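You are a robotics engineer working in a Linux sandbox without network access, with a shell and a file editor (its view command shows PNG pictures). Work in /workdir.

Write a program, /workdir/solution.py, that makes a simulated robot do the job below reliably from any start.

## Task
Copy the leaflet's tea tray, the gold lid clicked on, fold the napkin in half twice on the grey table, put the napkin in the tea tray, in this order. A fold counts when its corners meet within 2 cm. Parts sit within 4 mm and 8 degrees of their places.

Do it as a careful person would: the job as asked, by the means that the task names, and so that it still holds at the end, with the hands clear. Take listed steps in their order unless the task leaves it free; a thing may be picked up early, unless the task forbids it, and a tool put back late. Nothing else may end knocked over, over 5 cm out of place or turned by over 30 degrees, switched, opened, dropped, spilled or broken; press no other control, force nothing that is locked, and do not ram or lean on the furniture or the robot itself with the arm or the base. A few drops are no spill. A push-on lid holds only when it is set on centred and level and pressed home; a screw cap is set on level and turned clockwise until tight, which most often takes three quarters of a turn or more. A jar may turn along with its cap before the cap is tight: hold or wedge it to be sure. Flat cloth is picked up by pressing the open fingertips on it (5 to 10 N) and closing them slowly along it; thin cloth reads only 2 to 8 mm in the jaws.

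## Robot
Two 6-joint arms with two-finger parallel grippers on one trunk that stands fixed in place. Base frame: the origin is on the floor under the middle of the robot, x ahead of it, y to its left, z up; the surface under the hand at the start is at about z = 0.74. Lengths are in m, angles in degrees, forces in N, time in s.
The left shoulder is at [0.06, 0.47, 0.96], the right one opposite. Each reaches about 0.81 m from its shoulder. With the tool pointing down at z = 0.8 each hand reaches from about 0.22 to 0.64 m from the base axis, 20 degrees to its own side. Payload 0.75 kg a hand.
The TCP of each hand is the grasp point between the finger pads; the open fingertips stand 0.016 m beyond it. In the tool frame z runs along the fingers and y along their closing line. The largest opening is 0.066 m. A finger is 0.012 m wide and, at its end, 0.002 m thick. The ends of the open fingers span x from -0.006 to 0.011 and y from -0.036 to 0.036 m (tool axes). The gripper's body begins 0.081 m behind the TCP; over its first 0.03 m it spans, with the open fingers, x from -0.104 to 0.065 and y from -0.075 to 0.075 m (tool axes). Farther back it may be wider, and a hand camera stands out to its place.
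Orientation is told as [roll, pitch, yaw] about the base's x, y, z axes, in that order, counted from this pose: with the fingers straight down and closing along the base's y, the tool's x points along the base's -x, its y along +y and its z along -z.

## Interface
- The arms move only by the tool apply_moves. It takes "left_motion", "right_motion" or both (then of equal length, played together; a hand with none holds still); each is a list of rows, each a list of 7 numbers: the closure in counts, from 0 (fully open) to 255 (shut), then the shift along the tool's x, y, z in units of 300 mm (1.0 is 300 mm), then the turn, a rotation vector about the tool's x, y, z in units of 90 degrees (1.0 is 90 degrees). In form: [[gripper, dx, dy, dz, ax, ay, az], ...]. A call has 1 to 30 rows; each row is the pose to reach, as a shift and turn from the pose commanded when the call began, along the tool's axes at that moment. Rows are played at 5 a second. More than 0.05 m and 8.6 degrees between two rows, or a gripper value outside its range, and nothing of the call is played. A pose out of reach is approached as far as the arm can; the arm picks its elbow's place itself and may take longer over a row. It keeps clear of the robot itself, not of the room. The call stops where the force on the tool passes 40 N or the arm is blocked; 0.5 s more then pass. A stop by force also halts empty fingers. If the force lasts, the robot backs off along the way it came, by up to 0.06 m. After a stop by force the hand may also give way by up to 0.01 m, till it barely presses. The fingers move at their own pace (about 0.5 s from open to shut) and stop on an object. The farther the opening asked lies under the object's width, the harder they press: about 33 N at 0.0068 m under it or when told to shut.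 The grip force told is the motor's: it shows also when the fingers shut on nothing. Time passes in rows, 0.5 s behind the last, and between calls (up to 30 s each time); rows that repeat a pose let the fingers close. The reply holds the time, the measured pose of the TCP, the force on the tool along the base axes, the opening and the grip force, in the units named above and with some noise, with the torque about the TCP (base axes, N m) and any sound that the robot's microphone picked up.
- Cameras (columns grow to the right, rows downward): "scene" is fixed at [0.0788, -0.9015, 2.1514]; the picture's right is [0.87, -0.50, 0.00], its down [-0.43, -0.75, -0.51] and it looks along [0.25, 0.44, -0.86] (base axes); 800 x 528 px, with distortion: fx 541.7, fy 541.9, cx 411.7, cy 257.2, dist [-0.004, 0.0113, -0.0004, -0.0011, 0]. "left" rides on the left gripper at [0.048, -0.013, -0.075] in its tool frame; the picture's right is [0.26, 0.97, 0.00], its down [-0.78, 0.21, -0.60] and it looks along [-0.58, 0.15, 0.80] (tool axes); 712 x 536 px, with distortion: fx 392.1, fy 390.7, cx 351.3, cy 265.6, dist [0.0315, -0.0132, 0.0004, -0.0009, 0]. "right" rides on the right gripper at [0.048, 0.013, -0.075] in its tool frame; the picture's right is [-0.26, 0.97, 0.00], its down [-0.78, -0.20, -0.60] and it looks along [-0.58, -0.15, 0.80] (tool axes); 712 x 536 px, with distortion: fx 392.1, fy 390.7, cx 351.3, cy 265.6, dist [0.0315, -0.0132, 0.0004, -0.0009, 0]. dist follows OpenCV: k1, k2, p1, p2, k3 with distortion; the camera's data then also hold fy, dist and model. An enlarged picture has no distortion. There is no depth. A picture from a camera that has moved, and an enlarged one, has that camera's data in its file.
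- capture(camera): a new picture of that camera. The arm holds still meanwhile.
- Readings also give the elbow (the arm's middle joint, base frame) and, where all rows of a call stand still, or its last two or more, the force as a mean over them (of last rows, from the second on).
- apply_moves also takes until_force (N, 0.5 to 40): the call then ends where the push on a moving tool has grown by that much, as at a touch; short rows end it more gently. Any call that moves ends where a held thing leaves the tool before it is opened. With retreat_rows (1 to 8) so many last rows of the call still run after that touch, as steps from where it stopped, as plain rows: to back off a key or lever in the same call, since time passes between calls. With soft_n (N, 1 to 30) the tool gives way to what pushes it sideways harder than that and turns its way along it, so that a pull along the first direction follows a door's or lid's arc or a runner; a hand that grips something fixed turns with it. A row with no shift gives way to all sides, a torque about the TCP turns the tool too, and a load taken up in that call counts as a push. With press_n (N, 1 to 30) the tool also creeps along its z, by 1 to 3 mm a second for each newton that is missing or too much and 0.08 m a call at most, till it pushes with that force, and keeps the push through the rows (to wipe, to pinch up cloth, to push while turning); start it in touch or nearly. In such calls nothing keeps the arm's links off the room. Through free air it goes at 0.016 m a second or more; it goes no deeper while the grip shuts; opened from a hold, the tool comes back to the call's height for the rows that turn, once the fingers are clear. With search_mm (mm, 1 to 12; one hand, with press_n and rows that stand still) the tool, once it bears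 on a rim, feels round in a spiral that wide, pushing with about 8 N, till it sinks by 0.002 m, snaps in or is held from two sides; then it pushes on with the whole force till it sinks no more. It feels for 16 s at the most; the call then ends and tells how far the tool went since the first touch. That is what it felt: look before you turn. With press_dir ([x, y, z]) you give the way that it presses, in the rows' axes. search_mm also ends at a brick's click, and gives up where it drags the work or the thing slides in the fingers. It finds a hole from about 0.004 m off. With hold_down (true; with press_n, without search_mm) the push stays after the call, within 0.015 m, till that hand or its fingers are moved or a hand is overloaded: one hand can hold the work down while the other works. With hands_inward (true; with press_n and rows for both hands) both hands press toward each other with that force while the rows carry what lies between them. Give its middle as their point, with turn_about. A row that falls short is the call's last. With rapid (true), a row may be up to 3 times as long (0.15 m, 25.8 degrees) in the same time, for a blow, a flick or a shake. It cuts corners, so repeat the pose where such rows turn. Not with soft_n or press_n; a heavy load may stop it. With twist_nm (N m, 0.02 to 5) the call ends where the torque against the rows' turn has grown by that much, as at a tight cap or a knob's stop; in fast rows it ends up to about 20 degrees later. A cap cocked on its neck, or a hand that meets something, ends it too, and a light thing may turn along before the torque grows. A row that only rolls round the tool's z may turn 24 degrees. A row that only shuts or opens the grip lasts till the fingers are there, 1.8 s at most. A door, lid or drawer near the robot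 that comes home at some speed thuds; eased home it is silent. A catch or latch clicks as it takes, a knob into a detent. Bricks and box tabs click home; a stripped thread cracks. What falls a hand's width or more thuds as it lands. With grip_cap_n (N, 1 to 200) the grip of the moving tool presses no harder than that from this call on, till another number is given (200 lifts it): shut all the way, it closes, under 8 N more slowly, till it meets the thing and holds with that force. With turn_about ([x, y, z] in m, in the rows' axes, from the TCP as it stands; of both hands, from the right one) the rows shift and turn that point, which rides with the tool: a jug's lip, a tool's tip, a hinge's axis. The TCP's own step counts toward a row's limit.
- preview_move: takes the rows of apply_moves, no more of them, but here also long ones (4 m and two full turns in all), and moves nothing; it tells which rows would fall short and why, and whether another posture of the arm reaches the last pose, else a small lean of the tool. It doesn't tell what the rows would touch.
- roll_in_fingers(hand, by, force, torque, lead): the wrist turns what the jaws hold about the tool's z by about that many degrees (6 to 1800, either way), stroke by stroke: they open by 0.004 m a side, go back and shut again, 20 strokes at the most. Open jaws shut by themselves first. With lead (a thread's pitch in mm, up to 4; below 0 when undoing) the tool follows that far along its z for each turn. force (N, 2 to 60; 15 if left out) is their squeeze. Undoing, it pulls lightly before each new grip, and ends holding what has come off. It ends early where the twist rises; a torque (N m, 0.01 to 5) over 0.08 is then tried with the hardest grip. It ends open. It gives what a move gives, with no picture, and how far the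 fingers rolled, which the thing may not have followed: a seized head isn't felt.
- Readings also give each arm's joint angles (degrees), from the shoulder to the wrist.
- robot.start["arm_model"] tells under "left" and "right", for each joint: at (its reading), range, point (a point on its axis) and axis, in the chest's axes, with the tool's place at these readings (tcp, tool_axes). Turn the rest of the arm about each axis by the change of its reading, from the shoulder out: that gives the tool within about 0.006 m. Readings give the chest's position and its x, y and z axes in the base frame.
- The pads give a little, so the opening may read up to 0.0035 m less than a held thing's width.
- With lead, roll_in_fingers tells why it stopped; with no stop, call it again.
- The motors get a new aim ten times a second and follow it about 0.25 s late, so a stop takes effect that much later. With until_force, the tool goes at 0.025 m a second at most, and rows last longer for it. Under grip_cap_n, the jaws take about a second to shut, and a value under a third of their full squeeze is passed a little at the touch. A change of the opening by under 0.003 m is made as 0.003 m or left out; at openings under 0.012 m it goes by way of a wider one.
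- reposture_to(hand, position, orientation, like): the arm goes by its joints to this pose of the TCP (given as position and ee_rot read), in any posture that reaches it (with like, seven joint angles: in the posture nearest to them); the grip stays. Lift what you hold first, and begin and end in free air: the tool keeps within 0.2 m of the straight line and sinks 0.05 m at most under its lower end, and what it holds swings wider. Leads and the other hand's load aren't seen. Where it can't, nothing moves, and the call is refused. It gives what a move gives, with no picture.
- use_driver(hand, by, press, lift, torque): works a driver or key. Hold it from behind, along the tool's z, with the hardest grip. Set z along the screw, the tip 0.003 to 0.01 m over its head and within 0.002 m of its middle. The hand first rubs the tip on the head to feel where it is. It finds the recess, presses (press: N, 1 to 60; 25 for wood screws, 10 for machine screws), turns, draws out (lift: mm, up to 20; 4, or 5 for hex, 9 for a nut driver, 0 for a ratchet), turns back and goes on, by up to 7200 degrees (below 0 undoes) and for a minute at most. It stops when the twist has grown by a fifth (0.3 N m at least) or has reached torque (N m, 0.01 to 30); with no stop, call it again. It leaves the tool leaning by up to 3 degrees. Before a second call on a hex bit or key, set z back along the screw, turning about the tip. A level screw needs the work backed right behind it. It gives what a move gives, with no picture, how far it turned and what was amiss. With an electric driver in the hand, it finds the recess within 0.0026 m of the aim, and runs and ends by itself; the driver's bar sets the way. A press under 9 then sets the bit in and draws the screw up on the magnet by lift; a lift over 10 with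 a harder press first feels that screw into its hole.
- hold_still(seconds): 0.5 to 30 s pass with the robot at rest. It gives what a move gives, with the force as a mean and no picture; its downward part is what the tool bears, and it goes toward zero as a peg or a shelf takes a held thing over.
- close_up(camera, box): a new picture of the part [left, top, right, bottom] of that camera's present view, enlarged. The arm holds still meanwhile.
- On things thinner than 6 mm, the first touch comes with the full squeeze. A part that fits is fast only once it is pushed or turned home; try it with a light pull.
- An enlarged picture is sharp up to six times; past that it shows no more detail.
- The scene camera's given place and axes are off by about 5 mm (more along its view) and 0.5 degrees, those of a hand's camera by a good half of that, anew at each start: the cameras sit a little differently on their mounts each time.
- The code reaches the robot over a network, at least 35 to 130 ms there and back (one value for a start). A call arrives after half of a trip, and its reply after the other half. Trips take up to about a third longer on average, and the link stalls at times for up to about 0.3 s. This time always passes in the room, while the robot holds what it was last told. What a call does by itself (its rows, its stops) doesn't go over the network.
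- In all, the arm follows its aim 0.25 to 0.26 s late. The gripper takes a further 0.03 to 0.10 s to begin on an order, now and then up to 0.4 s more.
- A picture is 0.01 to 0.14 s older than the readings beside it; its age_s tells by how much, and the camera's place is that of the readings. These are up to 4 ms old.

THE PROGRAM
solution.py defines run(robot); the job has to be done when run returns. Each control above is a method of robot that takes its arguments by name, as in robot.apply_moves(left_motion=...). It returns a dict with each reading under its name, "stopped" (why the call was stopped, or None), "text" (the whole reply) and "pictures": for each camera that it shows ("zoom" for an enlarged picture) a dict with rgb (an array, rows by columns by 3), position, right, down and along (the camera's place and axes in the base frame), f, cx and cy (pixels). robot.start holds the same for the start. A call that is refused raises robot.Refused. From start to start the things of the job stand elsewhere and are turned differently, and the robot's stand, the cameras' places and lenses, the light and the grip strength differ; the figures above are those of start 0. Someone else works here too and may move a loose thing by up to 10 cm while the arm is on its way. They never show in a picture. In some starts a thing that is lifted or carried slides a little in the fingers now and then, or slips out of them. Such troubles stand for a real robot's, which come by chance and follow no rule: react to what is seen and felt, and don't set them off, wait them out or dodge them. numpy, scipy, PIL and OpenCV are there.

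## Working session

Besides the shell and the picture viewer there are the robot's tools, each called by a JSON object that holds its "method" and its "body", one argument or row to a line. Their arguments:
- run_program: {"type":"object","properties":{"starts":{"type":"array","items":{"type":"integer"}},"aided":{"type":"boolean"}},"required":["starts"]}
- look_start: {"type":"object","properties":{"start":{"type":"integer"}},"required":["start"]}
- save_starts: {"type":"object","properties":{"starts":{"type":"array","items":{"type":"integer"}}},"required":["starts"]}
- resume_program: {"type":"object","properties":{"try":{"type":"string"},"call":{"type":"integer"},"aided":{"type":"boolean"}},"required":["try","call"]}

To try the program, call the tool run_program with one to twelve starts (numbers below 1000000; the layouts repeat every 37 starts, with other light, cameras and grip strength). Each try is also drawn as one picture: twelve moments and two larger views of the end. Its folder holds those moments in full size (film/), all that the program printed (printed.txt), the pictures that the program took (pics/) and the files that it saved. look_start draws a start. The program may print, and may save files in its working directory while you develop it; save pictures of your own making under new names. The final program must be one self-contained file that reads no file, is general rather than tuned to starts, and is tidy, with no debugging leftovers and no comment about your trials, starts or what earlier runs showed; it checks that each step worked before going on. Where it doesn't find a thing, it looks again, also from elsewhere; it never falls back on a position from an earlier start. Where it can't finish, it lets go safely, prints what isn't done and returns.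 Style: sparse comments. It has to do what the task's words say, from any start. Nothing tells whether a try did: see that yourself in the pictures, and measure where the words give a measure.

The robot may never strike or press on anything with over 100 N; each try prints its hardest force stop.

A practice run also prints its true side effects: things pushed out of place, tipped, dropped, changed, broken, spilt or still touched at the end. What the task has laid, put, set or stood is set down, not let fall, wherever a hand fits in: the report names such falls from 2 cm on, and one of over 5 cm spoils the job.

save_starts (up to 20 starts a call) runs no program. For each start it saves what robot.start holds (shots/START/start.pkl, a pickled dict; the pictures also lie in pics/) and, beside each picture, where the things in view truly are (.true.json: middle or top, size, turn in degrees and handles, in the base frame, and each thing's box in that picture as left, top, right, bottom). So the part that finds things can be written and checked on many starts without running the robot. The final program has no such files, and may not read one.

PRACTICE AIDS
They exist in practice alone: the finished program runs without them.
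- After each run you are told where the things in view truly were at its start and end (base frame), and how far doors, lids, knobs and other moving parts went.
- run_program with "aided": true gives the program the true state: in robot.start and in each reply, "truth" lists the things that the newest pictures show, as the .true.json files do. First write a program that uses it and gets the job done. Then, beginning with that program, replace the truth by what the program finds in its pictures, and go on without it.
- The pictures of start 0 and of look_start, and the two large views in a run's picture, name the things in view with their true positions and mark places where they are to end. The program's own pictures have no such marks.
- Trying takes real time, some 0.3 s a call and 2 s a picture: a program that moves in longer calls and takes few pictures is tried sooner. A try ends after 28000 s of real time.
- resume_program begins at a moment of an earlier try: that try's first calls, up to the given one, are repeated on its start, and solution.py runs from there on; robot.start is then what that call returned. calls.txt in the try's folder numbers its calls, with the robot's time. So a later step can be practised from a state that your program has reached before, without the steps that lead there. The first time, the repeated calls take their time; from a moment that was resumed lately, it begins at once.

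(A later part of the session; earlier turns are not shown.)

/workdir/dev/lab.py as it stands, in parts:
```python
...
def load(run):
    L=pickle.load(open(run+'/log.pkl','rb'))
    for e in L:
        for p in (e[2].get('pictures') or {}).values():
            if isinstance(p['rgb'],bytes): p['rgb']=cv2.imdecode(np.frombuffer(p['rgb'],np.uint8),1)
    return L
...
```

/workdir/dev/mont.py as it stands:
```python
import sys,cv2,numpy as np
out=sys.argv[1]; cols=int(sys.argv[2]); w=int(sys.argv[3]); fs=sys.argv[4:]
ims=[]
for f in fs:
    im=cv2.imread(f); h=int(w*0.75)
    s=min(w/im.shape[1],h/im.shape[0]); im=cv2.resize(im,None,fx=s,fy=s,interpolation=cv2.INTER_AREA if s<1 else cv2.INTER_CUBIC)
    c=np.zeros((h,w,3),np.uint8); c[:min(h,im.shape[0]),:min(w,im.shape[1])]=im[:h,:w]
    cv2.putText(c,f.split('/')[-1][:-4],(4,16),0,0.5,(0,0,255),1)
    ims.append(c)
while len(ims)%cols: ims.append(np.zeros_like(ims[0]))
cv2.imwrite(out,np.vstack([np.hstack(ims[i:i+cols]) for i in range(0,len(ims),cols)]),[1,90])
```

```bash
cd /workdir; for s in 6 12 23 25; do echo == $s; cat runs/014_start$s/log.txt | grep -v 'over \|laying [rl]\|half [rl]\|free [rl]' | cut -c1-200; ls runs/014_start$s/pics | grep 'zoom.png' | tr '\n' ' '; done
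```

```text
== 6
[14 23] left sees tray 0.86 488
[24 38] corners [[288.0, -210.0], [624.0, -196.0], [606.0, 144.0], [268.0, 132.0]]
[24 38] truth [[256, 131, 741], [274, -212, 741], [615, -201, 741], [597, 142, 741]] 1.0 0.742 {}
[27 45]   corner None
[27 45]   corner [ 6. -4.]
[29 48]   corner [2. 2.]
[29 48]   corner None
[32 60]    call 32 STOPPED stopped in row 21 (left hand): the held thing left the tool; the commanded pose is now the measured one
[32 60] pinched right tips [468.0, -173.0, 743.0] open 0.0037 F [-0.6, -1.2, 3.1] roll -2.5
[32 60] pinched left tips [442.0, 114.0, 745.0] open 0.0037 F [1.4, -0.2, 2.6] roll 0.5
[34 62] lifted right tips [456.0, -186.0, 764.0] open 0.0 F [-0.2, -0.6, -0.9] roll 0.4
[35 63] lifted left tips [436.0, 119.0, 763.0] open 0.0019 F [1.4, -1.4, -0.3] roll -0.4
[39 65] half GAPS [[230, 16, 0], [336, 34, 0], [-3, -345, 0], [103, -327, 0]] open 0.88 top 0.824
[40 68] hang right tips [459.0, -183.0, 907.0] open 0.0 F [0.1, 1.2, -1.3] roll -0.3
[41 68] hang left tips [439.0, 117.0, 907.0] open 0.0019 F [1.2, -0.3, -2.1] roll 0.0
[43 68] hang GAPS [[-36, -47, -8], [317, 28, 0], [-152, -282, -21], [201, -207, -13]] open 0.55 top 0.919
[48 75] laying GAPS [[37, -66, 40], [290, -52, 0], [-162, -252, 0], [91, -238, -40]] open 0.52 top 0.825
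[49 78] laid right tips [315.0, -121.0, 752.0] open 0.0 F [0.5, 0.5, 1.2] roll 0.1
[50 78] laid left tips [316.0, 181.0, 752.0] open 0.0019 F [0.2, -0.4, 2.2] roll 0.1
[52 78] laid GAPS [[25, -36, -10], [279, -19, 0], [-86, -277, -11], [168, -260, -1]] open 0.53 top 0.77
[60 86] free GAPS [[25, -36, -9], [279, -19, 0], [-86, -277, -10], [168, -260, -1]] open 0.54 top 0.77
[60 86] fold 1 [[394, 279, 751], [308, 2, 741], [587, -17, 741], [419, 243, 742]] 0.54 0.77 {}
[66 98] corners [[482.0, -94.0], [598.0, -20.0], [408.0, 282.0], [298.0, 196.0]]
[68 100] width 0.13826061177911042
[69 104]    out of reach right [437.  77. 806.] 0.603 [58. 70. 23. -9. 69. 28.]
[69 104]    out of reach right [441.  84. 797.] 0.61 [58. 76. 11. -9. 74. 27.]
[69 104]    out of reach right [445.  90. 787.] 0.617 [58. 77. 11. -9. 73. 27.]
[69 104]    out of reach right [445.  90. 777.] 0.617 [58. 78. 11. -9. 72. 27.]
[69 104]    out of reach right [445.  90. 770.] 0.617 [58. 79. 11. -9. 72. 27.]
[69 104]    out of reach right [445.  90. 767.] 0.617 [58. 79. 11. -9. 72. 27.]
[69 104]    out of reach right [445.  90. 766.] 0.617 [58. 79. 11. -9. 72. 27.]
[73 126] pinched right tips [445.0, 80.0, 744.0] open 0.0027 F [1.0, 1.0, 10.3] roll 0.9
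[73 126]    out of reach right [443.  81. 765.] 0.601 [ 58.  73.  26. -10.  62.  29.]
[73 126]    out of reach right [444.  84. 771.] 0.606 [58. 79. 11. -9. 70. 27.]
[73 126]    out of reach right [444.  87. 777.] 0.612 [58. 78. 11. -9. 72. 27.]
[73 126]    out of reach right [445.  89. 780.] 0.615 [58. 78. 11. -9. 72. 27.]
[73 126]    out of reach right [445.  90. 782.] 0.617 [58. 78. 11. -9. 73. 27.]
[73 126]    out of reach right [445.  90. 782.] 0.617 [58. 78. 11. -9. 73. 27.]
[75 128] lifted right tips [429.0, 70.0, 748.0] open 0.0027 F [-2.3, -2.4, 0.3] roll -0.6
[75 128]    out of reach right [431.  73. 773.] 0.602 [58. 72. 24. -9. 68. 28.]
[75 128]    out of reach right [434.  76. 784.] 0.605 [58. 75. 17. -9. 72. 27.]
[75 128]    out of reach right [436.  80. 794.] 0.608 [58. 77. 11. -9. 75. 27.]
[75 128]    out of reach right [439.  83. 804.] 0.612 [58. 76. 11. -9. 76. 27.]
[75 128]    out of reach right [442.  87. 814.] 0.616 [58. 75. 11. -9. 76. 26.]
[75 128]    out of reach right [444.  89. 820.] 0.618 [58. 74. 11. -9. 77. 26.]
[75 128]    out of reach right [445.  90. 824.] 0.619 [58. 74. 11. -9. 77. 26.]
[75 128]    out of reach right [445.  90. 825.] 0.62 [58. 74. 11. -9. 77. 26.]
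[78 130] half GAPS [[25, -38, 1], [232, 52, 0], [-77, -226, 0], [130, -136, -1]] open 0.38 top 0.828
[78 130]    out of reach right [432.  70. 829.] 0.599 [58. 65. 28. -9. 70. 27.]
[78 130]    out of reach right [433.  73. 840.] 0.603 [58. 67. 22. -9. 74. 27.]
[78 130]    out of reach right [435.  75. 850.] 0.607 [58. 71. 11. -9. 80. 26.]
[78 130]    out of reach right [437.  78. 861.] 0.611 [58. 70. 11. -9. 81. 26.]
[78 130]    out of reach right [438.  80. 872.] 0.615 [58. 69. 11. -9. 82. 26.]
[78 130]    out of reach right [440.  83. 882.] 0.619 [58. 69. 11. -9. 83. 25.]
[78 130]    out of reach right [442.  85. 893.] 0.624 [58. 68. 11. -9. 83. 25.]
[78 130]    out of reach right [443.  88. 903.] 0.629 [58. 67. 11. -9. 84. 25.]
[78 130]    out of reach right [444.  89. 910.] 0.631 [58. 66. 11. -9. 85. 25.]
[78 130]    out of reach right [445.  90. 913.] 0.633 [58. 66. 11. -9. 85. 25.]
[78 130]    out of reach right [445.  90. 914.] 0.633 [58. 66. 11. -9. 85. 25.]
[79 133] hang right tips [427.0, 61.0, 903.0] open 0.0027 F [4.5, 7.7, 0.0] roll 0.5
[81 133] hang GAPS [[36, -20, 16], [98, 25, -5], [-25, -118, 26], [37, -73, 5]] open 0.13 top 0.927
[81 133]    out of reach right [429.  69. 918.] 0.598 [58. 56. 29. -7. 74. 33.]
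[81 133]    out of reach right [431.  74. 917.] 0.599 [57. 57. 29. -6. 73. 36.]
[81 133]    out of reach right [433.  78. 917.] 0.599 [57. 57. 28. -6. 71. 39.]
[81 133]    out of reach right [435.  83. 916.] 0.599 [57. 57. 28. -5. 70. 42.]
[81 133]    out of reach right [436.  88. 915.] 0.599 [57. 58. 28. -5. 68. 46.]
[81 133]    out of reach right [438.  92. 915.] 0.6 [57. 58. 28. -4. 67. 49.]
[81 133]    out of reach right [440.  97. 914.] 0.6 [57. 58. 28. -4. 65. 53.]
[81 133]    out of reach right [441. 102. 913.] 0.6 [57. 59. 28. -4. 63. 56.]
[81 133]    out of reach right [443. 107. 913.] 0.6 [57. 59. 28. -4. 62. 60.]
[81 133]    out of reach right [444. 110. 912.] 0.6 [57. 59. 28. -4. 61. 62.]
[81 133]    out of reach right [445. 111. 912.] 0.6 [57. 59. 27. -4. 60. 63.]
[81 133]    out of reach right [445. 111. 912.] 0.6 [57. 59. 27. -4. 60. 63.]
[85 141] laying GAPS [[49, -54, 0], [125, -5, 0], [-84, -86, 0], [-8, -37, 0]] open 0.24 top 0.834
[86 144] laid right tips [446.0, -67.0, 758.0] open 0.0027 F [2.7, 4.2, -1.4] roll 0.6
[88 144] laid GAPS [[44, -54, 0], [135, 5, 0], [-90, -85, 0], [1, -26, 0]] open 0.26 top 0.786
[95 153] end GAPS [[44, -54, 0], [134, 4, 0], [-90, -86, 0], [0, -28, 0]] open 0.28 top 0.788
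[95 153] end [[461, 133, 741], [371, 47, 741], [505, 51, 741], [505, 79, 741]] 0.28 0.788 {}
049_zoom.png 053_zoom.png 059_zoom.png 064_zoom.png 073_zoom.png 083_zoom.png 095_zoom.png 099_zoom.png 104_zoom.png 107_zoom.png 115_zoom.png == 12
[15 27] left sees tray 0.73 450
[25 42] corners [[288.0, -74.0], [624.0, -74.0], [620.0, 266.0], [280.0, 268.0]]
[25 42] truth [[283, 267, 741], [283, -77, 741], [624, -84, 741], [625, 260, 741]] 1.0 0.742 {}
[28 48]   corner None
[28 48]   corner [2. 0.]
[30 52]   corner [0. 0.]
[30 52]   corner None
[32 63]    call 32 STOPPED stopped in row 21 (left hand): the held thing left the tool; the commanded pose is now the measured one
[32 63] pinched right tips [461.0, -49.0, 744.0] open 0.0049 F [-2.0, -1.4, 4.3] roll -0.7
[32 63] pinched left tips [451.0, 244.0, 743.0] open 0.0055 F [-0.6, 0.7, 1.7] roll 0.2
[34 65] lifted right tips [455.0, -54.0, 763.0] open 0.0023 F [0.8, 0.9, -0.7] roll 0.3
[35 66] lifted left tips [450.0, 244.0, 766.0] open 0.0017 F [0.6, -0.5, -0.9] roll -0.0
[39 68] half GAPS [[233, -37, 0], [252, -38, 0], [-38, -342, 0], [-19, -343, 0]] open 0.74 top 0.823
[40 71] hang right tips [457.0, -52.0, 898.0] open 0.0023 F [0.6, -0.6, -2.6] roll 0.0
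[41 71] hang left tips [451.0, 246.0, 899.0] open 0.0017 F [-0.2, 0.2, -3.1] roll 0.1
[43 71] hang GAPS [[-7, -39, -27], [61, -48, 17], [-64, -333, -30], [4, -342, 14]] open 0.16 top 0.914
[48 78] laying GAPS [[29, -38, 0], [43, -47, 0], [-33, -330, 0], [-19, -339, 0]] open 0.42 top 0.823
[49 81] laid right tips [315.0, -91.0, 752.0] open 0.0029 F [0.8, 0.8, 3.3] roll 0.1
[50 81] laid left tips [315.0, 207.0, 751.0] open 0.0017 F [0.8, -0.1, 2.2] roll -0.2
[52 81] laid GAPS [[21, -36, 0], [30, -63, 0], [-35, -313, 0], [-26, -340, 0]] open 0.52 top 0.765
[60 90] free GAPS [[21, -36, 0], [30, -62, 0], [-34, -313, 0], [-25, -339, 0]] open 0.53 top 0.765
[60 90] fold 1 [[452, 243, 741], [418, -70, 741], [448, -132, 741], [473, 207, 741]] 0.53 0.765 {}
[68 104] corners [[308.0, -114.0], [452.0, -124.0], [448.0, 244.0], [306.0, 214.0]]
[70 107] width 0.14308089037463986
[76 129] pinched right tips [342.0, 62.0, 745.0] open 0.0029 F [-1.5, -2.6, 9.8] roll 1.8
[76 129] pinched left tips [429.0, 53.0, 743.0] open 0.0041 F [0.0, 0.9, 9.3] roll -0.7
[78 132] lifted right tips [330.0, 44.0, 749.0] open 0.0017 F [0.2, -2.2, -0.1] roll -1.5
[79 133] lifted left tips [419.0, 59.0, 750.0] open 0.0026 F [0.6, -0.7, -1.4] roll 1.3
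[83 136] half GAPS [[19, -65, 0], [35, -45, 0], [-33, -219, 0], [-17, -199, 0]] open 0.37 top 0.83
[84 139] hang right tips [333.0, 53.0, 899.0] open 0.0017 F [2.1, 0.9, -2.3] roll 0.1
[85 139] hang left tips [425.0, 53.0, 898.0] open 0.0026 F [-1.0, -0.2, -2.2] roll -0.0
[87 139] hang GAPS [[23, -35, 33], [16, -54, -15], [2, -31, 27], [-5, -50, -21]] open 0.14 top 0.919
[95 154] laying GAPS [[-38, -17, 0], [31, 32, -4], [1, -50, 4], [70, -1, 0]] open 0.18 top 0.83
[96 158] laid right tips [323.0, -14.0, 758.0] open 0.0017 F [1.5, 3.9, 2.5] roll -0.4
[97 158] laid left tips [322.0, 74.0, 755.0] open 0.0026 F [-0.6, -4.9, 0.5] roll -0.4
[99 158] laid GAPS [[-38, -14, 0], [34, 49, -1], [-18, -46, 8], [54, 17, 7]] open 0.24 top 0.778
[107 174] end GAPS [[-39, -14, 0], [35, 50, -2], [-17, -46, 7], [57, 18, 5]] open 0.26 top 0.775
[107 174] end [[459, 95, 741], [442, 49, 748], [477, 99, 746], [420, 81, 741]] 0.26 0.775 {}
049_zoom.png 053_zoom.png 059_zoom.png 064_zoom.png 073_zoom.png 085_zoom.png 101_zoom.png 106_zoom.png 116_zoom.png 120_zoom.png 130_zoom.png == 23
[14 25] left sees tray 0.66 482
[25 44] corners [[300.0, -190.0], [638.0, -162.0], [604.0, 174.0], [264.0, 154.0]]
[25 44] truth [[268, 152, 741], [298, -190, 741], [639, -166, 741], [608, 176, 741]] 1.0 0.742 {}
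[28 51]   corner None
[28 51]   corner [ 0. -2.]
[30 54]   corner [-2.  6.]
[30 54]   corner None
[32 70] pinched right tips [469.0, -153.0, 744.0] open 0.0019 F [-0.4, 1.9, 9.1] roll -0.6
[32 70] pinched left tips [440.0, 143.0, 744.0] open 0.0021 F [-1.0, 0.1, 9.2] roll 0.6
[34 73] lifted right tips [460.0, -152.0, 757.0] open 0.0019 F [0.4, 1.6, 0.7] roll 1.2
[35 74] lifted left tips [425.0, 147.0, 753.0] open 0.0021 F [0.0, -0.3, -0.9] roll -1.3
[39 76] half GAPS [[233, 13, 0], [238, 13, 0], [27, -343, 0], [32, -343, 0]] open 0.72 top 0.827
[40 79] hang right tips [467.0, -155.0, 907.0] open 0.0019 F [-0.1, 1.4, -1.9] roll 0.0
[41 79] hang left tips [436.0, 145.0, 906.0] open 0.0021 F [1.0, -0.9, -1.6] roll 0.1
[43 79] hang GAPS [[3, -11, -2], [7, -9, 1], [22, -342, -5], [26, -340, -2]] open 0.09 top 0.92
[48 87] laying GAPS [[18, -10, 0], [1, -12, 0], [11, -341, 0], [-6, -343, 0]] open 0.41 top 0.826
[49 90] laid right tips [314.0, -120.0, 752.0] open 0.0019 F [0.9, 1.0, 1.7] roll 0.0
[50 90] laid left tips [315.0, 180.0, 752.0] open 0.0021 F [0.9, -0.7, 3.2] roll 0.1
[52 90] laid GAPS [[10, -12, 0], [0, -12, 0], [3, -344, 0], [-7, -344, 0]] open 0.51 top 0.765
[60 99] free GAPS [[10, -12, 0], [1, -11, 0], [2, -344, 0], [-7, -343, 0]] open 0.53 top 0.756
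[60 99] fold 1 [[461, 205, 741], [463, -139, 741], [464, -150, 741], [471, 193, 741]] 0.53 0.756 {}
[71 120] corners [[296.0, -148.0], [462.0, -150.0], [466.0, 196.0], [302.0, 196.0]]
[73 123] width 0.1649971656684671
[77 139]    call 77 STOPPED stopped in row 20 (left hand): the held thing left the tool; the commanded pose is now the measured one
[77 139] pinched right tips [330.0, 33.0, 745.0] open 0.0059 F [-1.6, -1.1, 2.9] roll 1.8
[77 139] pinched left tips [444.0, 21.0, 745.0] open 0.0082 F [0.5, -1.5, 2.6] roll -0.5
[79 142] lifted right tips [320.0, 21.0, 764.0] open 0.0027 F [0.8, 0.8, -0.9] roll -0.6
[80 142] lifted left tips [441.0, 21.0, 766.0] open 0.0019 F [-1.1, -0.2, -1.0] roll -0.4
[84 144] half GAPS [[30, -60, 0], [12, -1, 0], [2, -267, 0], [-16, -208, 0]] open 0.4 top 0.834
[85 148] hang right tips [320.0, 25.0, 907.0] open 0.0027 F [0.6, 0.3, -2.3] roll -0.1
[86 148] hang left tips [442.0, 22.0, 906.0] open 0.0019 F [-7.0, 8.0, -1.3] roll 0.1
[88 148] hang GAPS [[64, -19, 28], [60, 15, 14], [4, -86, 0], [0, -52, -14]] open 0.11 top 0.925
[96 164] laying GAPS [[2, 34, 0], [-54, 87, -9], [82, -51, 9], [26, 2, 0]] open 0.24 top 0.832
[97 167] laid right tips [328.0, -30.0, 755.0] open 0.0027 F [1.5, 0.3, 3.2] roll -0.1
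[98 167] laid left tips [325.0, 91.0, 754.0] open 0.0021 F [1.0, -1.2, 1.6] roll -0.2
[100 167] laid GAPS [[-15, 42, 0], [-35, 85, 0], [58, -32, 0], [38, 11, 0]] open 0.29 top 0.772
[108 184] end GAPS [[-16, 42, 0], [-35, 84, 0], [59, -31, 0], [40, 11, 0]] open 0.31 top 0.773
[108 184] end [[462, 56, 741], [521, 25, 741], [486, 109, 741], [446, 98, 741]] 0.31 0.773 {}
050_zoom.png 054_zoom.png 060_zoom.png 065_zoom.png 074_zoom.png 090_zoom.png 103_zoom.png 108_zoom.png 117_zoom.png 122_zoom.png 131_zoom.png == 25
[17 34] left sees tray 0.86 480
[25 47] corners [[304.0, -116.0], [638.0, -146.0], [666.0, 192.0], [326.0, 224.0]]
[25 47] truth [[321, 227, 741], [302, -116, 741], [642, -142, 741], [662, 201, 741]] 1.0 0.742 {}
[28 54]   corner None
[28 54]   corner [ 4. -2.]
[30 57]   corner [-2.  2.]
[30 57]   corner None
[34 86] pinched right tips [479.0, -108.0, 744.0] open 0.0022 F [-1.5, -0.3, 8.1] roll -0.6
[34 86] pinched left tips [497.0, 184.0, 743.0] open 0.0017 F [-0.5, 0.6, 7.6] roll 1.2
[36 88] lifted right tips [462.0, -108.0, 751.0] open 0.0022 F [-1.9, 0.0, -0.4] roll 1.8
[37 89] lifted left tips [485.0, 186.0, 755.0] open 0.0017 F [-2.8, 0.5, 0.0] roll -1.6
[41 91] half GAPS [[240, -45, 0], [202, -39, 0], [-27, -343, 0], [-65, -337, 0]] open 0.69 top 0.828
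[42 94] hang right tips [474.0, -108.0, 899.0] open 0.0022 F [0.7, 2.3, -2.0] roll -0.2
[43 94] hang left tips [492.0, 185.0, 900.0] open 0.0017 F [-0.2, -1.5, -3.4] roll -0.0
[45 94] hang GAPS [[24, -33, -26], [20, -27, 20], [-56, -339, -3], [-60, -333, 43]] open 0.16 top 0.918
[50 100] laying GAPS [[41, -30, 0], [-17, -23, 0], [-20, -342, 0], [-78, -335, 0]] open 0.38 top 0.828
[51 104] laid right tips [315.0, -118.0, 752.0] open 0.0022 F [0.7, 2.3, 0.9] roll 0.0
[52 104] laid left tips [314.0, 178.0, 752.0] open 0.0017 F [0.4, -1.3, 1.6] roll 0.1
[54 104] laid GAPS [[38, -30, 0], [-15, -25, 0], [5, -344, 0], [-48, -339, 0]] open 0.51 top 0.77
[62 117] free GAPS [[37, -28, 0], [-15, -24, 0], [6, -344, 0], [-46, -340, 0]] open 0.54 top 0.764
[62 117] fold 1 [[441, 211, 741], [447, -133, 741], [432, -157, 741], [478, 183, 741]] 0.54 0.764 {}
[68 129] corners [[302.0, -136.0], [432.0, -160.0], [480.0, 178.0], [300.0, 192.0]]
[70 132] width 0.15594079425998997
[73 144]    call 73 STOPPED stopped in row 19 (right hand): the held thing left the tool; the commanded pose is now the measured one
[73 144] pinched right tips [383.0, 27.0, 745.0] open 0.0154 F [-2.1, -3.7, 1.5] roll 1.7
[75 147] lifted right tips [377.0, 18.0, 764.0] open 0.0024 F [1.4, 2.1, -0.6] roll 0.1
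[78 149] half GAPS [[34, -26, 0], [-15, -19, 0], [11, -254, 0], [-38, -247, 0]] open 0.37 top 0.828
[79 152] hang right tips [377.0, 18.0, 899.0] open 0.0024 F [0.0, -0.8, -1.6] roll -0.1
[81 152] hang GAPS [[19, -14, 7], [-21, -15, 0], [6, -44, 0], [-34, -45, -7]] open 0.12 top 0.917
[85 159] laying GAPS [[13, 30, 0], [-31, -1, 0], [-17, -30, 0], [-61, -61, 0]] open 0.22 top 0.826
[86 162] laid right tips [378.0, -69.0, 754.0] open 0.0024 F [0.4, 0.9, 1.2] roll 0.3
[88 162] laid GAPS [[17, -6, -5], [-24, 19, 1], [-30, -40, -10], [-71, -15, -4]] open 0.25 top 0.774
[95 177] end GAPS [[21, -9, -6], [-29, 23, 0], [-26, -52, -7], [-76, -20, -1]] open 0.26 top 0.767
[95 177] end [[429, 108, 748], [403, 56, 741], [374, 79, 741], [450, 99, 742]] 0.26 0.767 {}
052_zoom.png 056_zoom.png 062_zoom.png 066_zoom.png 076_zoom.png 086_zoom.png 095_zoom.png 098_zoom.png 103_zoom.png 107_zoom.png 115_zoom.png 
```

```bash
cd /workdir && P=runs/014_start23/pics; Q=runs/014_start25/pics; python dev/mont.py dev/n010.jpg 3 600 $P/050_zoom.png $P/054_zoom.png $P/090_zoom.png $P/103_zoom.png $P/108_zoom.png $P/131_zoom.png $Q/095_zoom.png $Q/098_zoom.png $Q/115_zoom.png; ls $P | grep png | tail -42 | tr '\n' ' '
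```

```text
018_left.png 020_left.png 024_right.png 028_left.png 032_right.png 036_right.png 039_left.png 048_right.png 049_left.png 050_zoom.png 052_right.png 053_left.png 054_zoom.png 058_right.png 059_left.png 060_zoom.png 063_right.png 064_left.png 065_zoom.png 072_right.png 073_left.png 074_zoom.png 078_left.png 082_right.png 086_left.png 088_left.png 090_zoom.png 101_right.png 102_left.png 103_zoom.png 106_right.png 107_left.png 108_zoom.png 115_right.png 116_left.png 117_zoom.png 120_right.png 121_left.png 122_zoom.png 131_zoom.png 133_left.png 136_left.png 
```

View /workdir/dev/n010.jpg

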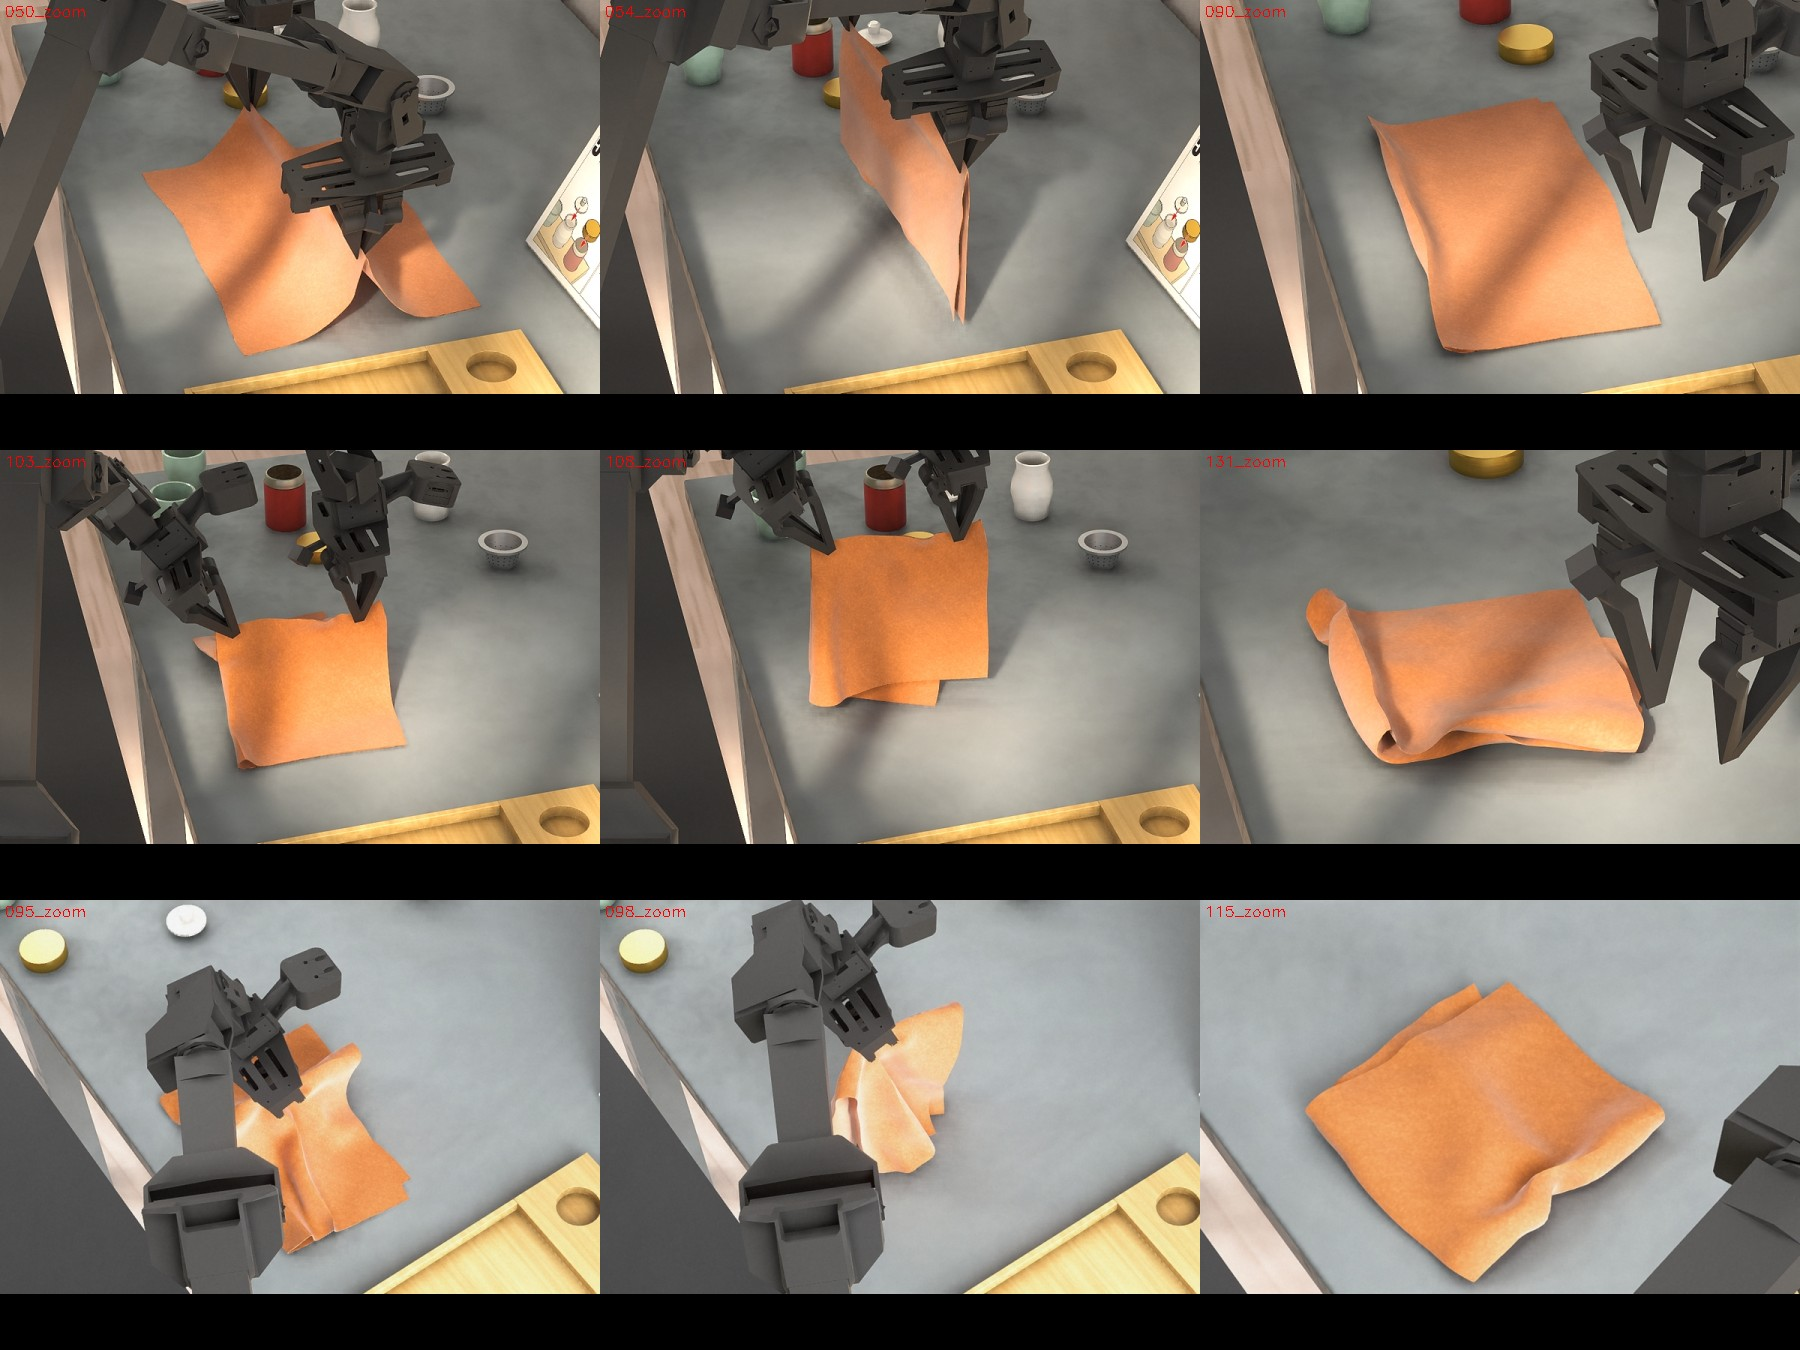

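```bash
cd /workdir && P=runs/014_start23/pics; Q=runs/014_start12/pics; python dev/mont.py dev/n011.jpg 3 600 $P/048_right.png $P/052_right.png $P/063_right.png $P/072_right.png $P/101_right.png $P/102_left.png $P/107_left.png $Q/047_right.png $Q/048_left.png
```

```text
(no output)
```

View /workdir/dev/n011.jpg

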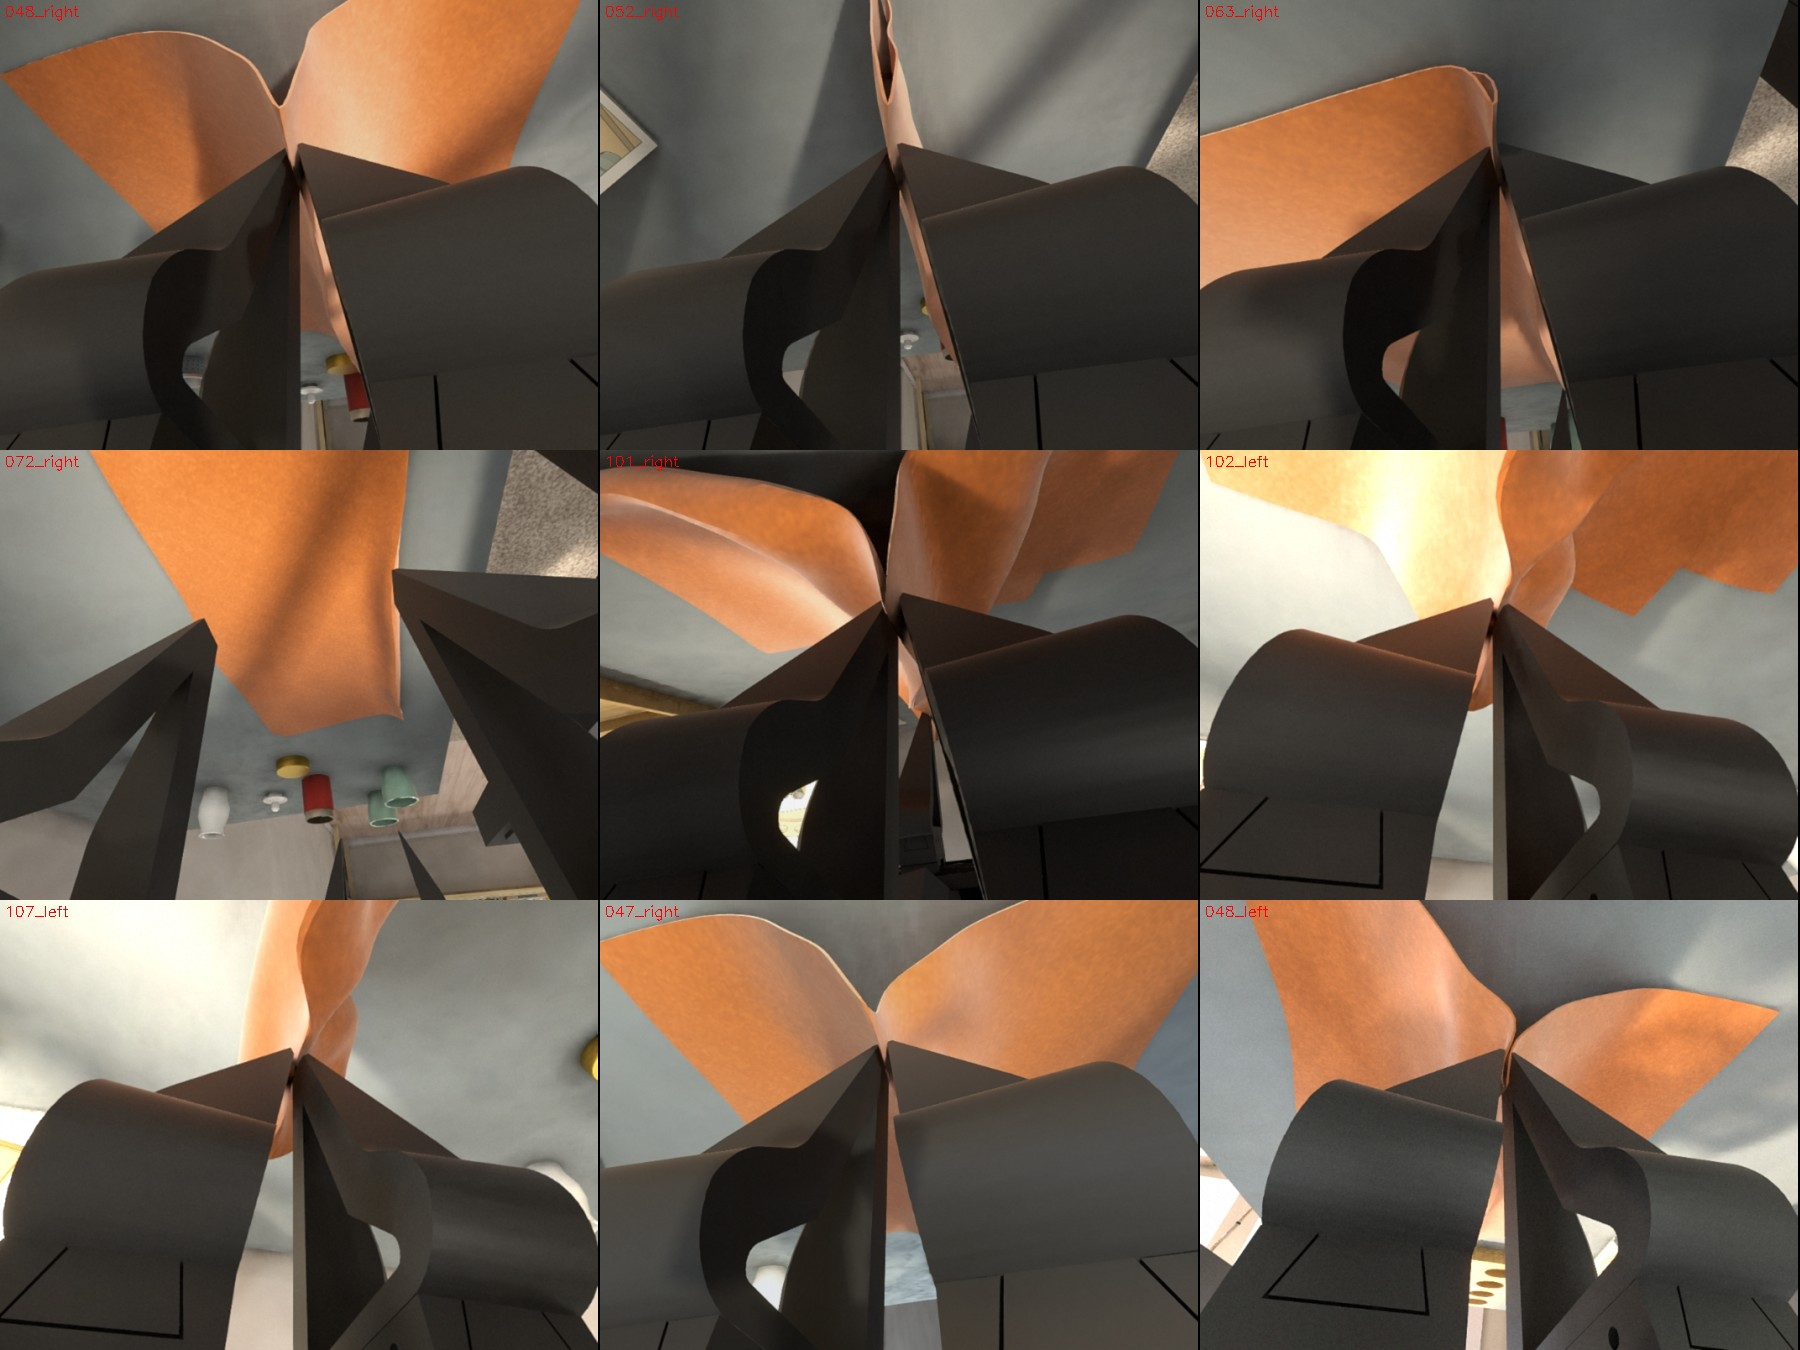

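```bash
cd /workdir && python dev/mont.py dev/n012.jpg 2 900 shots/1/pics/000_scene.png shots/2/pics/000_scene.png shots/34/pics/000_scene.png shots/12/pics/000_scene.png; python - <<'EOF'
import pickle
d=pickle.load(open('/workdir/shots/1/start.pkl','rb')); print(d.keys()); print(d['arm_model']['right']); print(d['text'])
EOF
```

```text
dict_keys(['stopped', 'text', 'time', 'left_position', 'left_ee_rot', 'left_wrist_force', 'left_ft_torque', 'left_opening', 'left_finger_force', 'left_joint angles', 'left_elbow', 'right_position', 'right_ee_rot', 'right_wrist_force', 'right_ft_torque', 'right_opening', 'right_finger_force', 'right_joint angles', 'right_elbow', 'chest position', 'chest axes', 'pictures', 'arm_model'])
{'at': [62.12, 26.9, 0.0, 55.67, 0.12, 98.67, 61.69], 'range': [[-175.0, 175.0], [-104.0, 70.0], [0.0, 0.0], [2.0, 178.0], [-175.0, 175.0], [-105.0, 126.0], [-175.0, 175.0]], 'point': [[0.06, -0.47, -0.0481], [0.06, -0.47, 0.0], [0.06, -0.47, 0.0], [0.1483, -0.3031, 0.2406], [0.241, -0.1278, 0.2665], [0.2874, -0.0401, 0.2795], [0.2861, -0.042, 0.1747]], 'axis': [[0.0, 0.0, 1.0], [-0.884, 0.4676, 0.0], [0.0, 0.0, 0.0], [-0.884, 0.4676, 0.0], [0.4636, 0.8765, 0.1295], [-0.8841, 0.4673, 0.002], [-0.0118, -0.0181, -0.9998]], 'slides': [False, False, False, False, False, False, False], 'tcp': [0.2851, -0.0437, 0.0798], 'tool_axes': [[-0.9999, -0.0069, 0.0111], [-0.0071, 0.9998, -0.018], [-0.011, -0.0181, -0.9998]]}
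time: 0.0
left_position: [0.3826, 0.2824, 0.9899]
left_ee_rot: [0.6, 1.1, -0.2]
left_wrist_force: [-0.8, -0.5, -0.2]
left_ft_torque: [-0.01, 0.02, 0.03]
left_opening: 0.066
left_finger_force: 0.0
left_joint angles: [30.2, 4.8, 0.0, 97.6, 0.0, 78.9, 29.9]
left_elbow: [0.1329, 0.4271, 1.254]
right_position: [0.2852, -0.0439, 1.0398]
right_ee_rot: [-1.0, 0.6, 0.4]
right_wrist_force: [-0.4, -0.9, 0.2]
right_ft_torque: [0.0, -0.01, 0.02]
right_opening: 0.066
right_finger_force: 0.1
right_joint angles: [62.1, 26.9, 0.0, 55.7, 0.1, 98.7, 61.7]
right_elbow: [0.1478, -0.303, 1.2008]
chest position: [0.0002, 0.0001, 0.96]
chest axes: [[1.0, -0.0004, 0.0], [0.0004, 1.0, 0.0], [0.0, 0.0, 1.0]]
```

View /workdir/dev/n012.jpg

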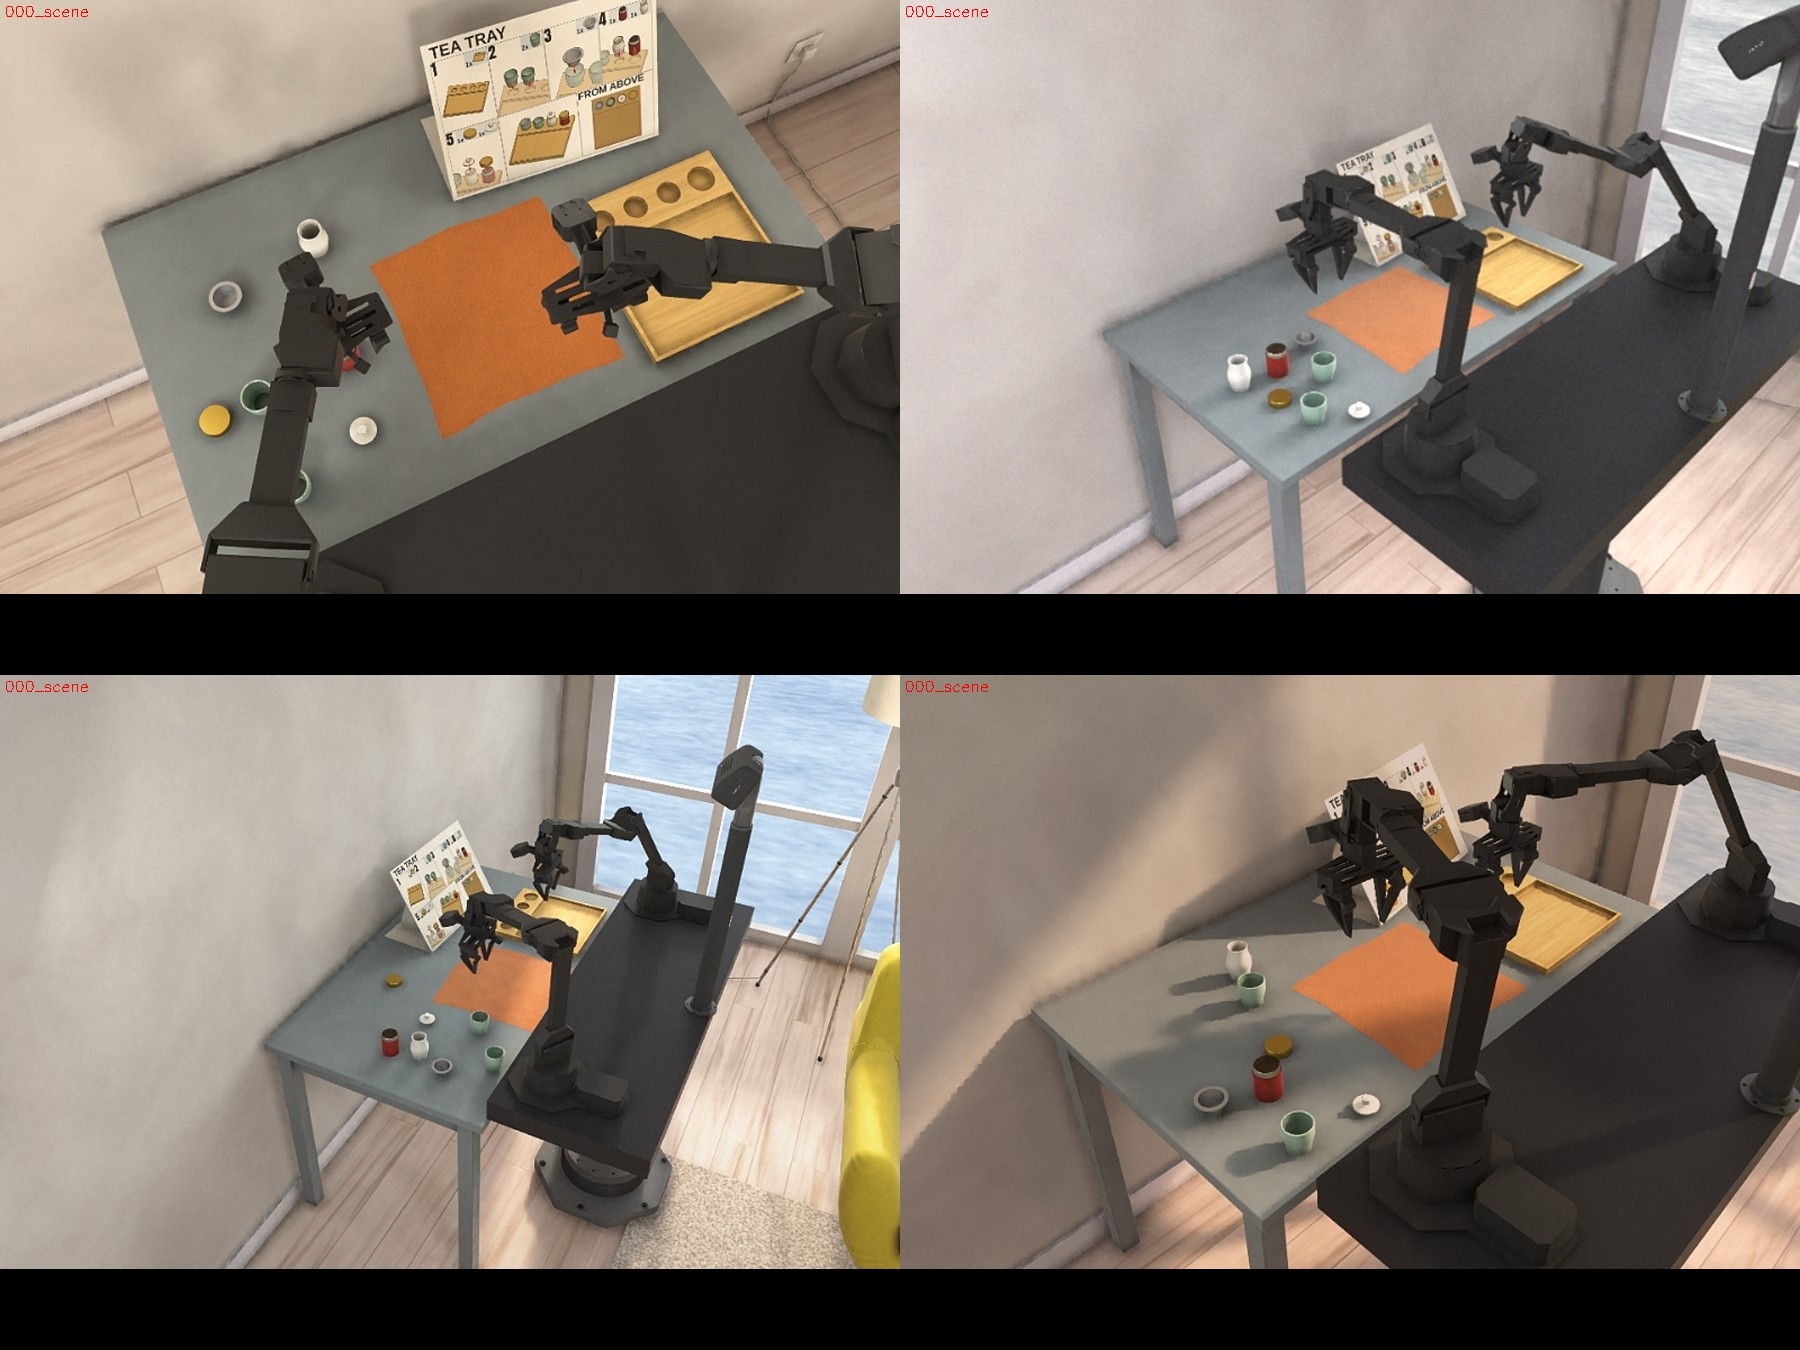

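{"method": "save_starts", "body": {
  "starts": [49,86,123,160,197,234,271]
}}

```text
shots/49: start.pkl, pics/000_scene.true.json, pics/000_right.true.json, pics/000_left.true.json
shots/86: start.pkl, pics/000_scene.true.json, pics/000_right.true.json, pics/000_left.true.json
shots/123: start.pkl, pics/000_scene.true.json, pics/000_right.true.json, pics/000_left.true.json
shots/160: start.pkl, pics/000_scene.true.json, pics/000_right.true.json, pics/000_left.true.json
shots/197: start.pkl, pics/000_scene.true.json, pics/000_right.true.json, pics/000_left.true.json
shots/234: start.pkl, pics/000_scene.true.json, pics/000_right.true.json, pics/000_left.true.json
shots/271: start.pkl, pics/000_scene.true.json, pics/000_right.true.json, pics/000_left.true.json
```

```bash
cd /workdir && python - <<'EOF'
import pickle
for n in (12,49,86,123,160,197,234,271):
    d=pickle.load(open(f'/workdir/shots/{n}/start.pkl','rb')); print(n,d['pictures']['right']['f'],d['pictures']['left']['f'],d['pictures']['scene']['f'],d['pictures']['scene']['position'],d['left_position'],d['right_position'])
EOF
```

```text
12 392.1 392.1 715.6 [-0.3769  1.0848  1.7248] [0.3378, 0.3404, 1.0686] [0.3485, -0.0439, 0.9693]
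49 392.1 392.1 528.6 [ 0.3934 -0.9767  1.5342] [0.3654, 0.2836, 1.0591] [0.2871, -0.0176, 1.0449]
86 392.1 392.1 715.6 [-0.6427  0.8131  2.3382] [0.3509, 0.2962, 1.0073] [0.3489, -0.0406, 0.9729]
123 392.1 392.1 715.6 [ 0.0127 -1.225   2.3219] [0.3566, 0.3693, 1.0138] [0.2865, 0.0014, 0.9467]
160 392.1 392.1 715.6 [-0.4568  0.7088  1.9847] [0.3307, 0.2565, 1.0792] [0.287, 0.0065, 1.0003]
197 392.1 392.1 694.6 [ 0.0865 -1.0333  1.2554] [0.3446, 0.2827, 1.0441] [0.2868, 0.001, 0.9465]
234 392.1 392.1 543.8 [ 0.0844 -0.0973  2.0506] [0.4304, 0.4146, 0.9802] [0.2871, 0.0027, 0.9961]
271 392.1 392.1 611.6 [0.0328 0.0136 2.0369] [0.3809, 0.386, 1.0299] [0.3495, -0.0301, 0.9709]
```

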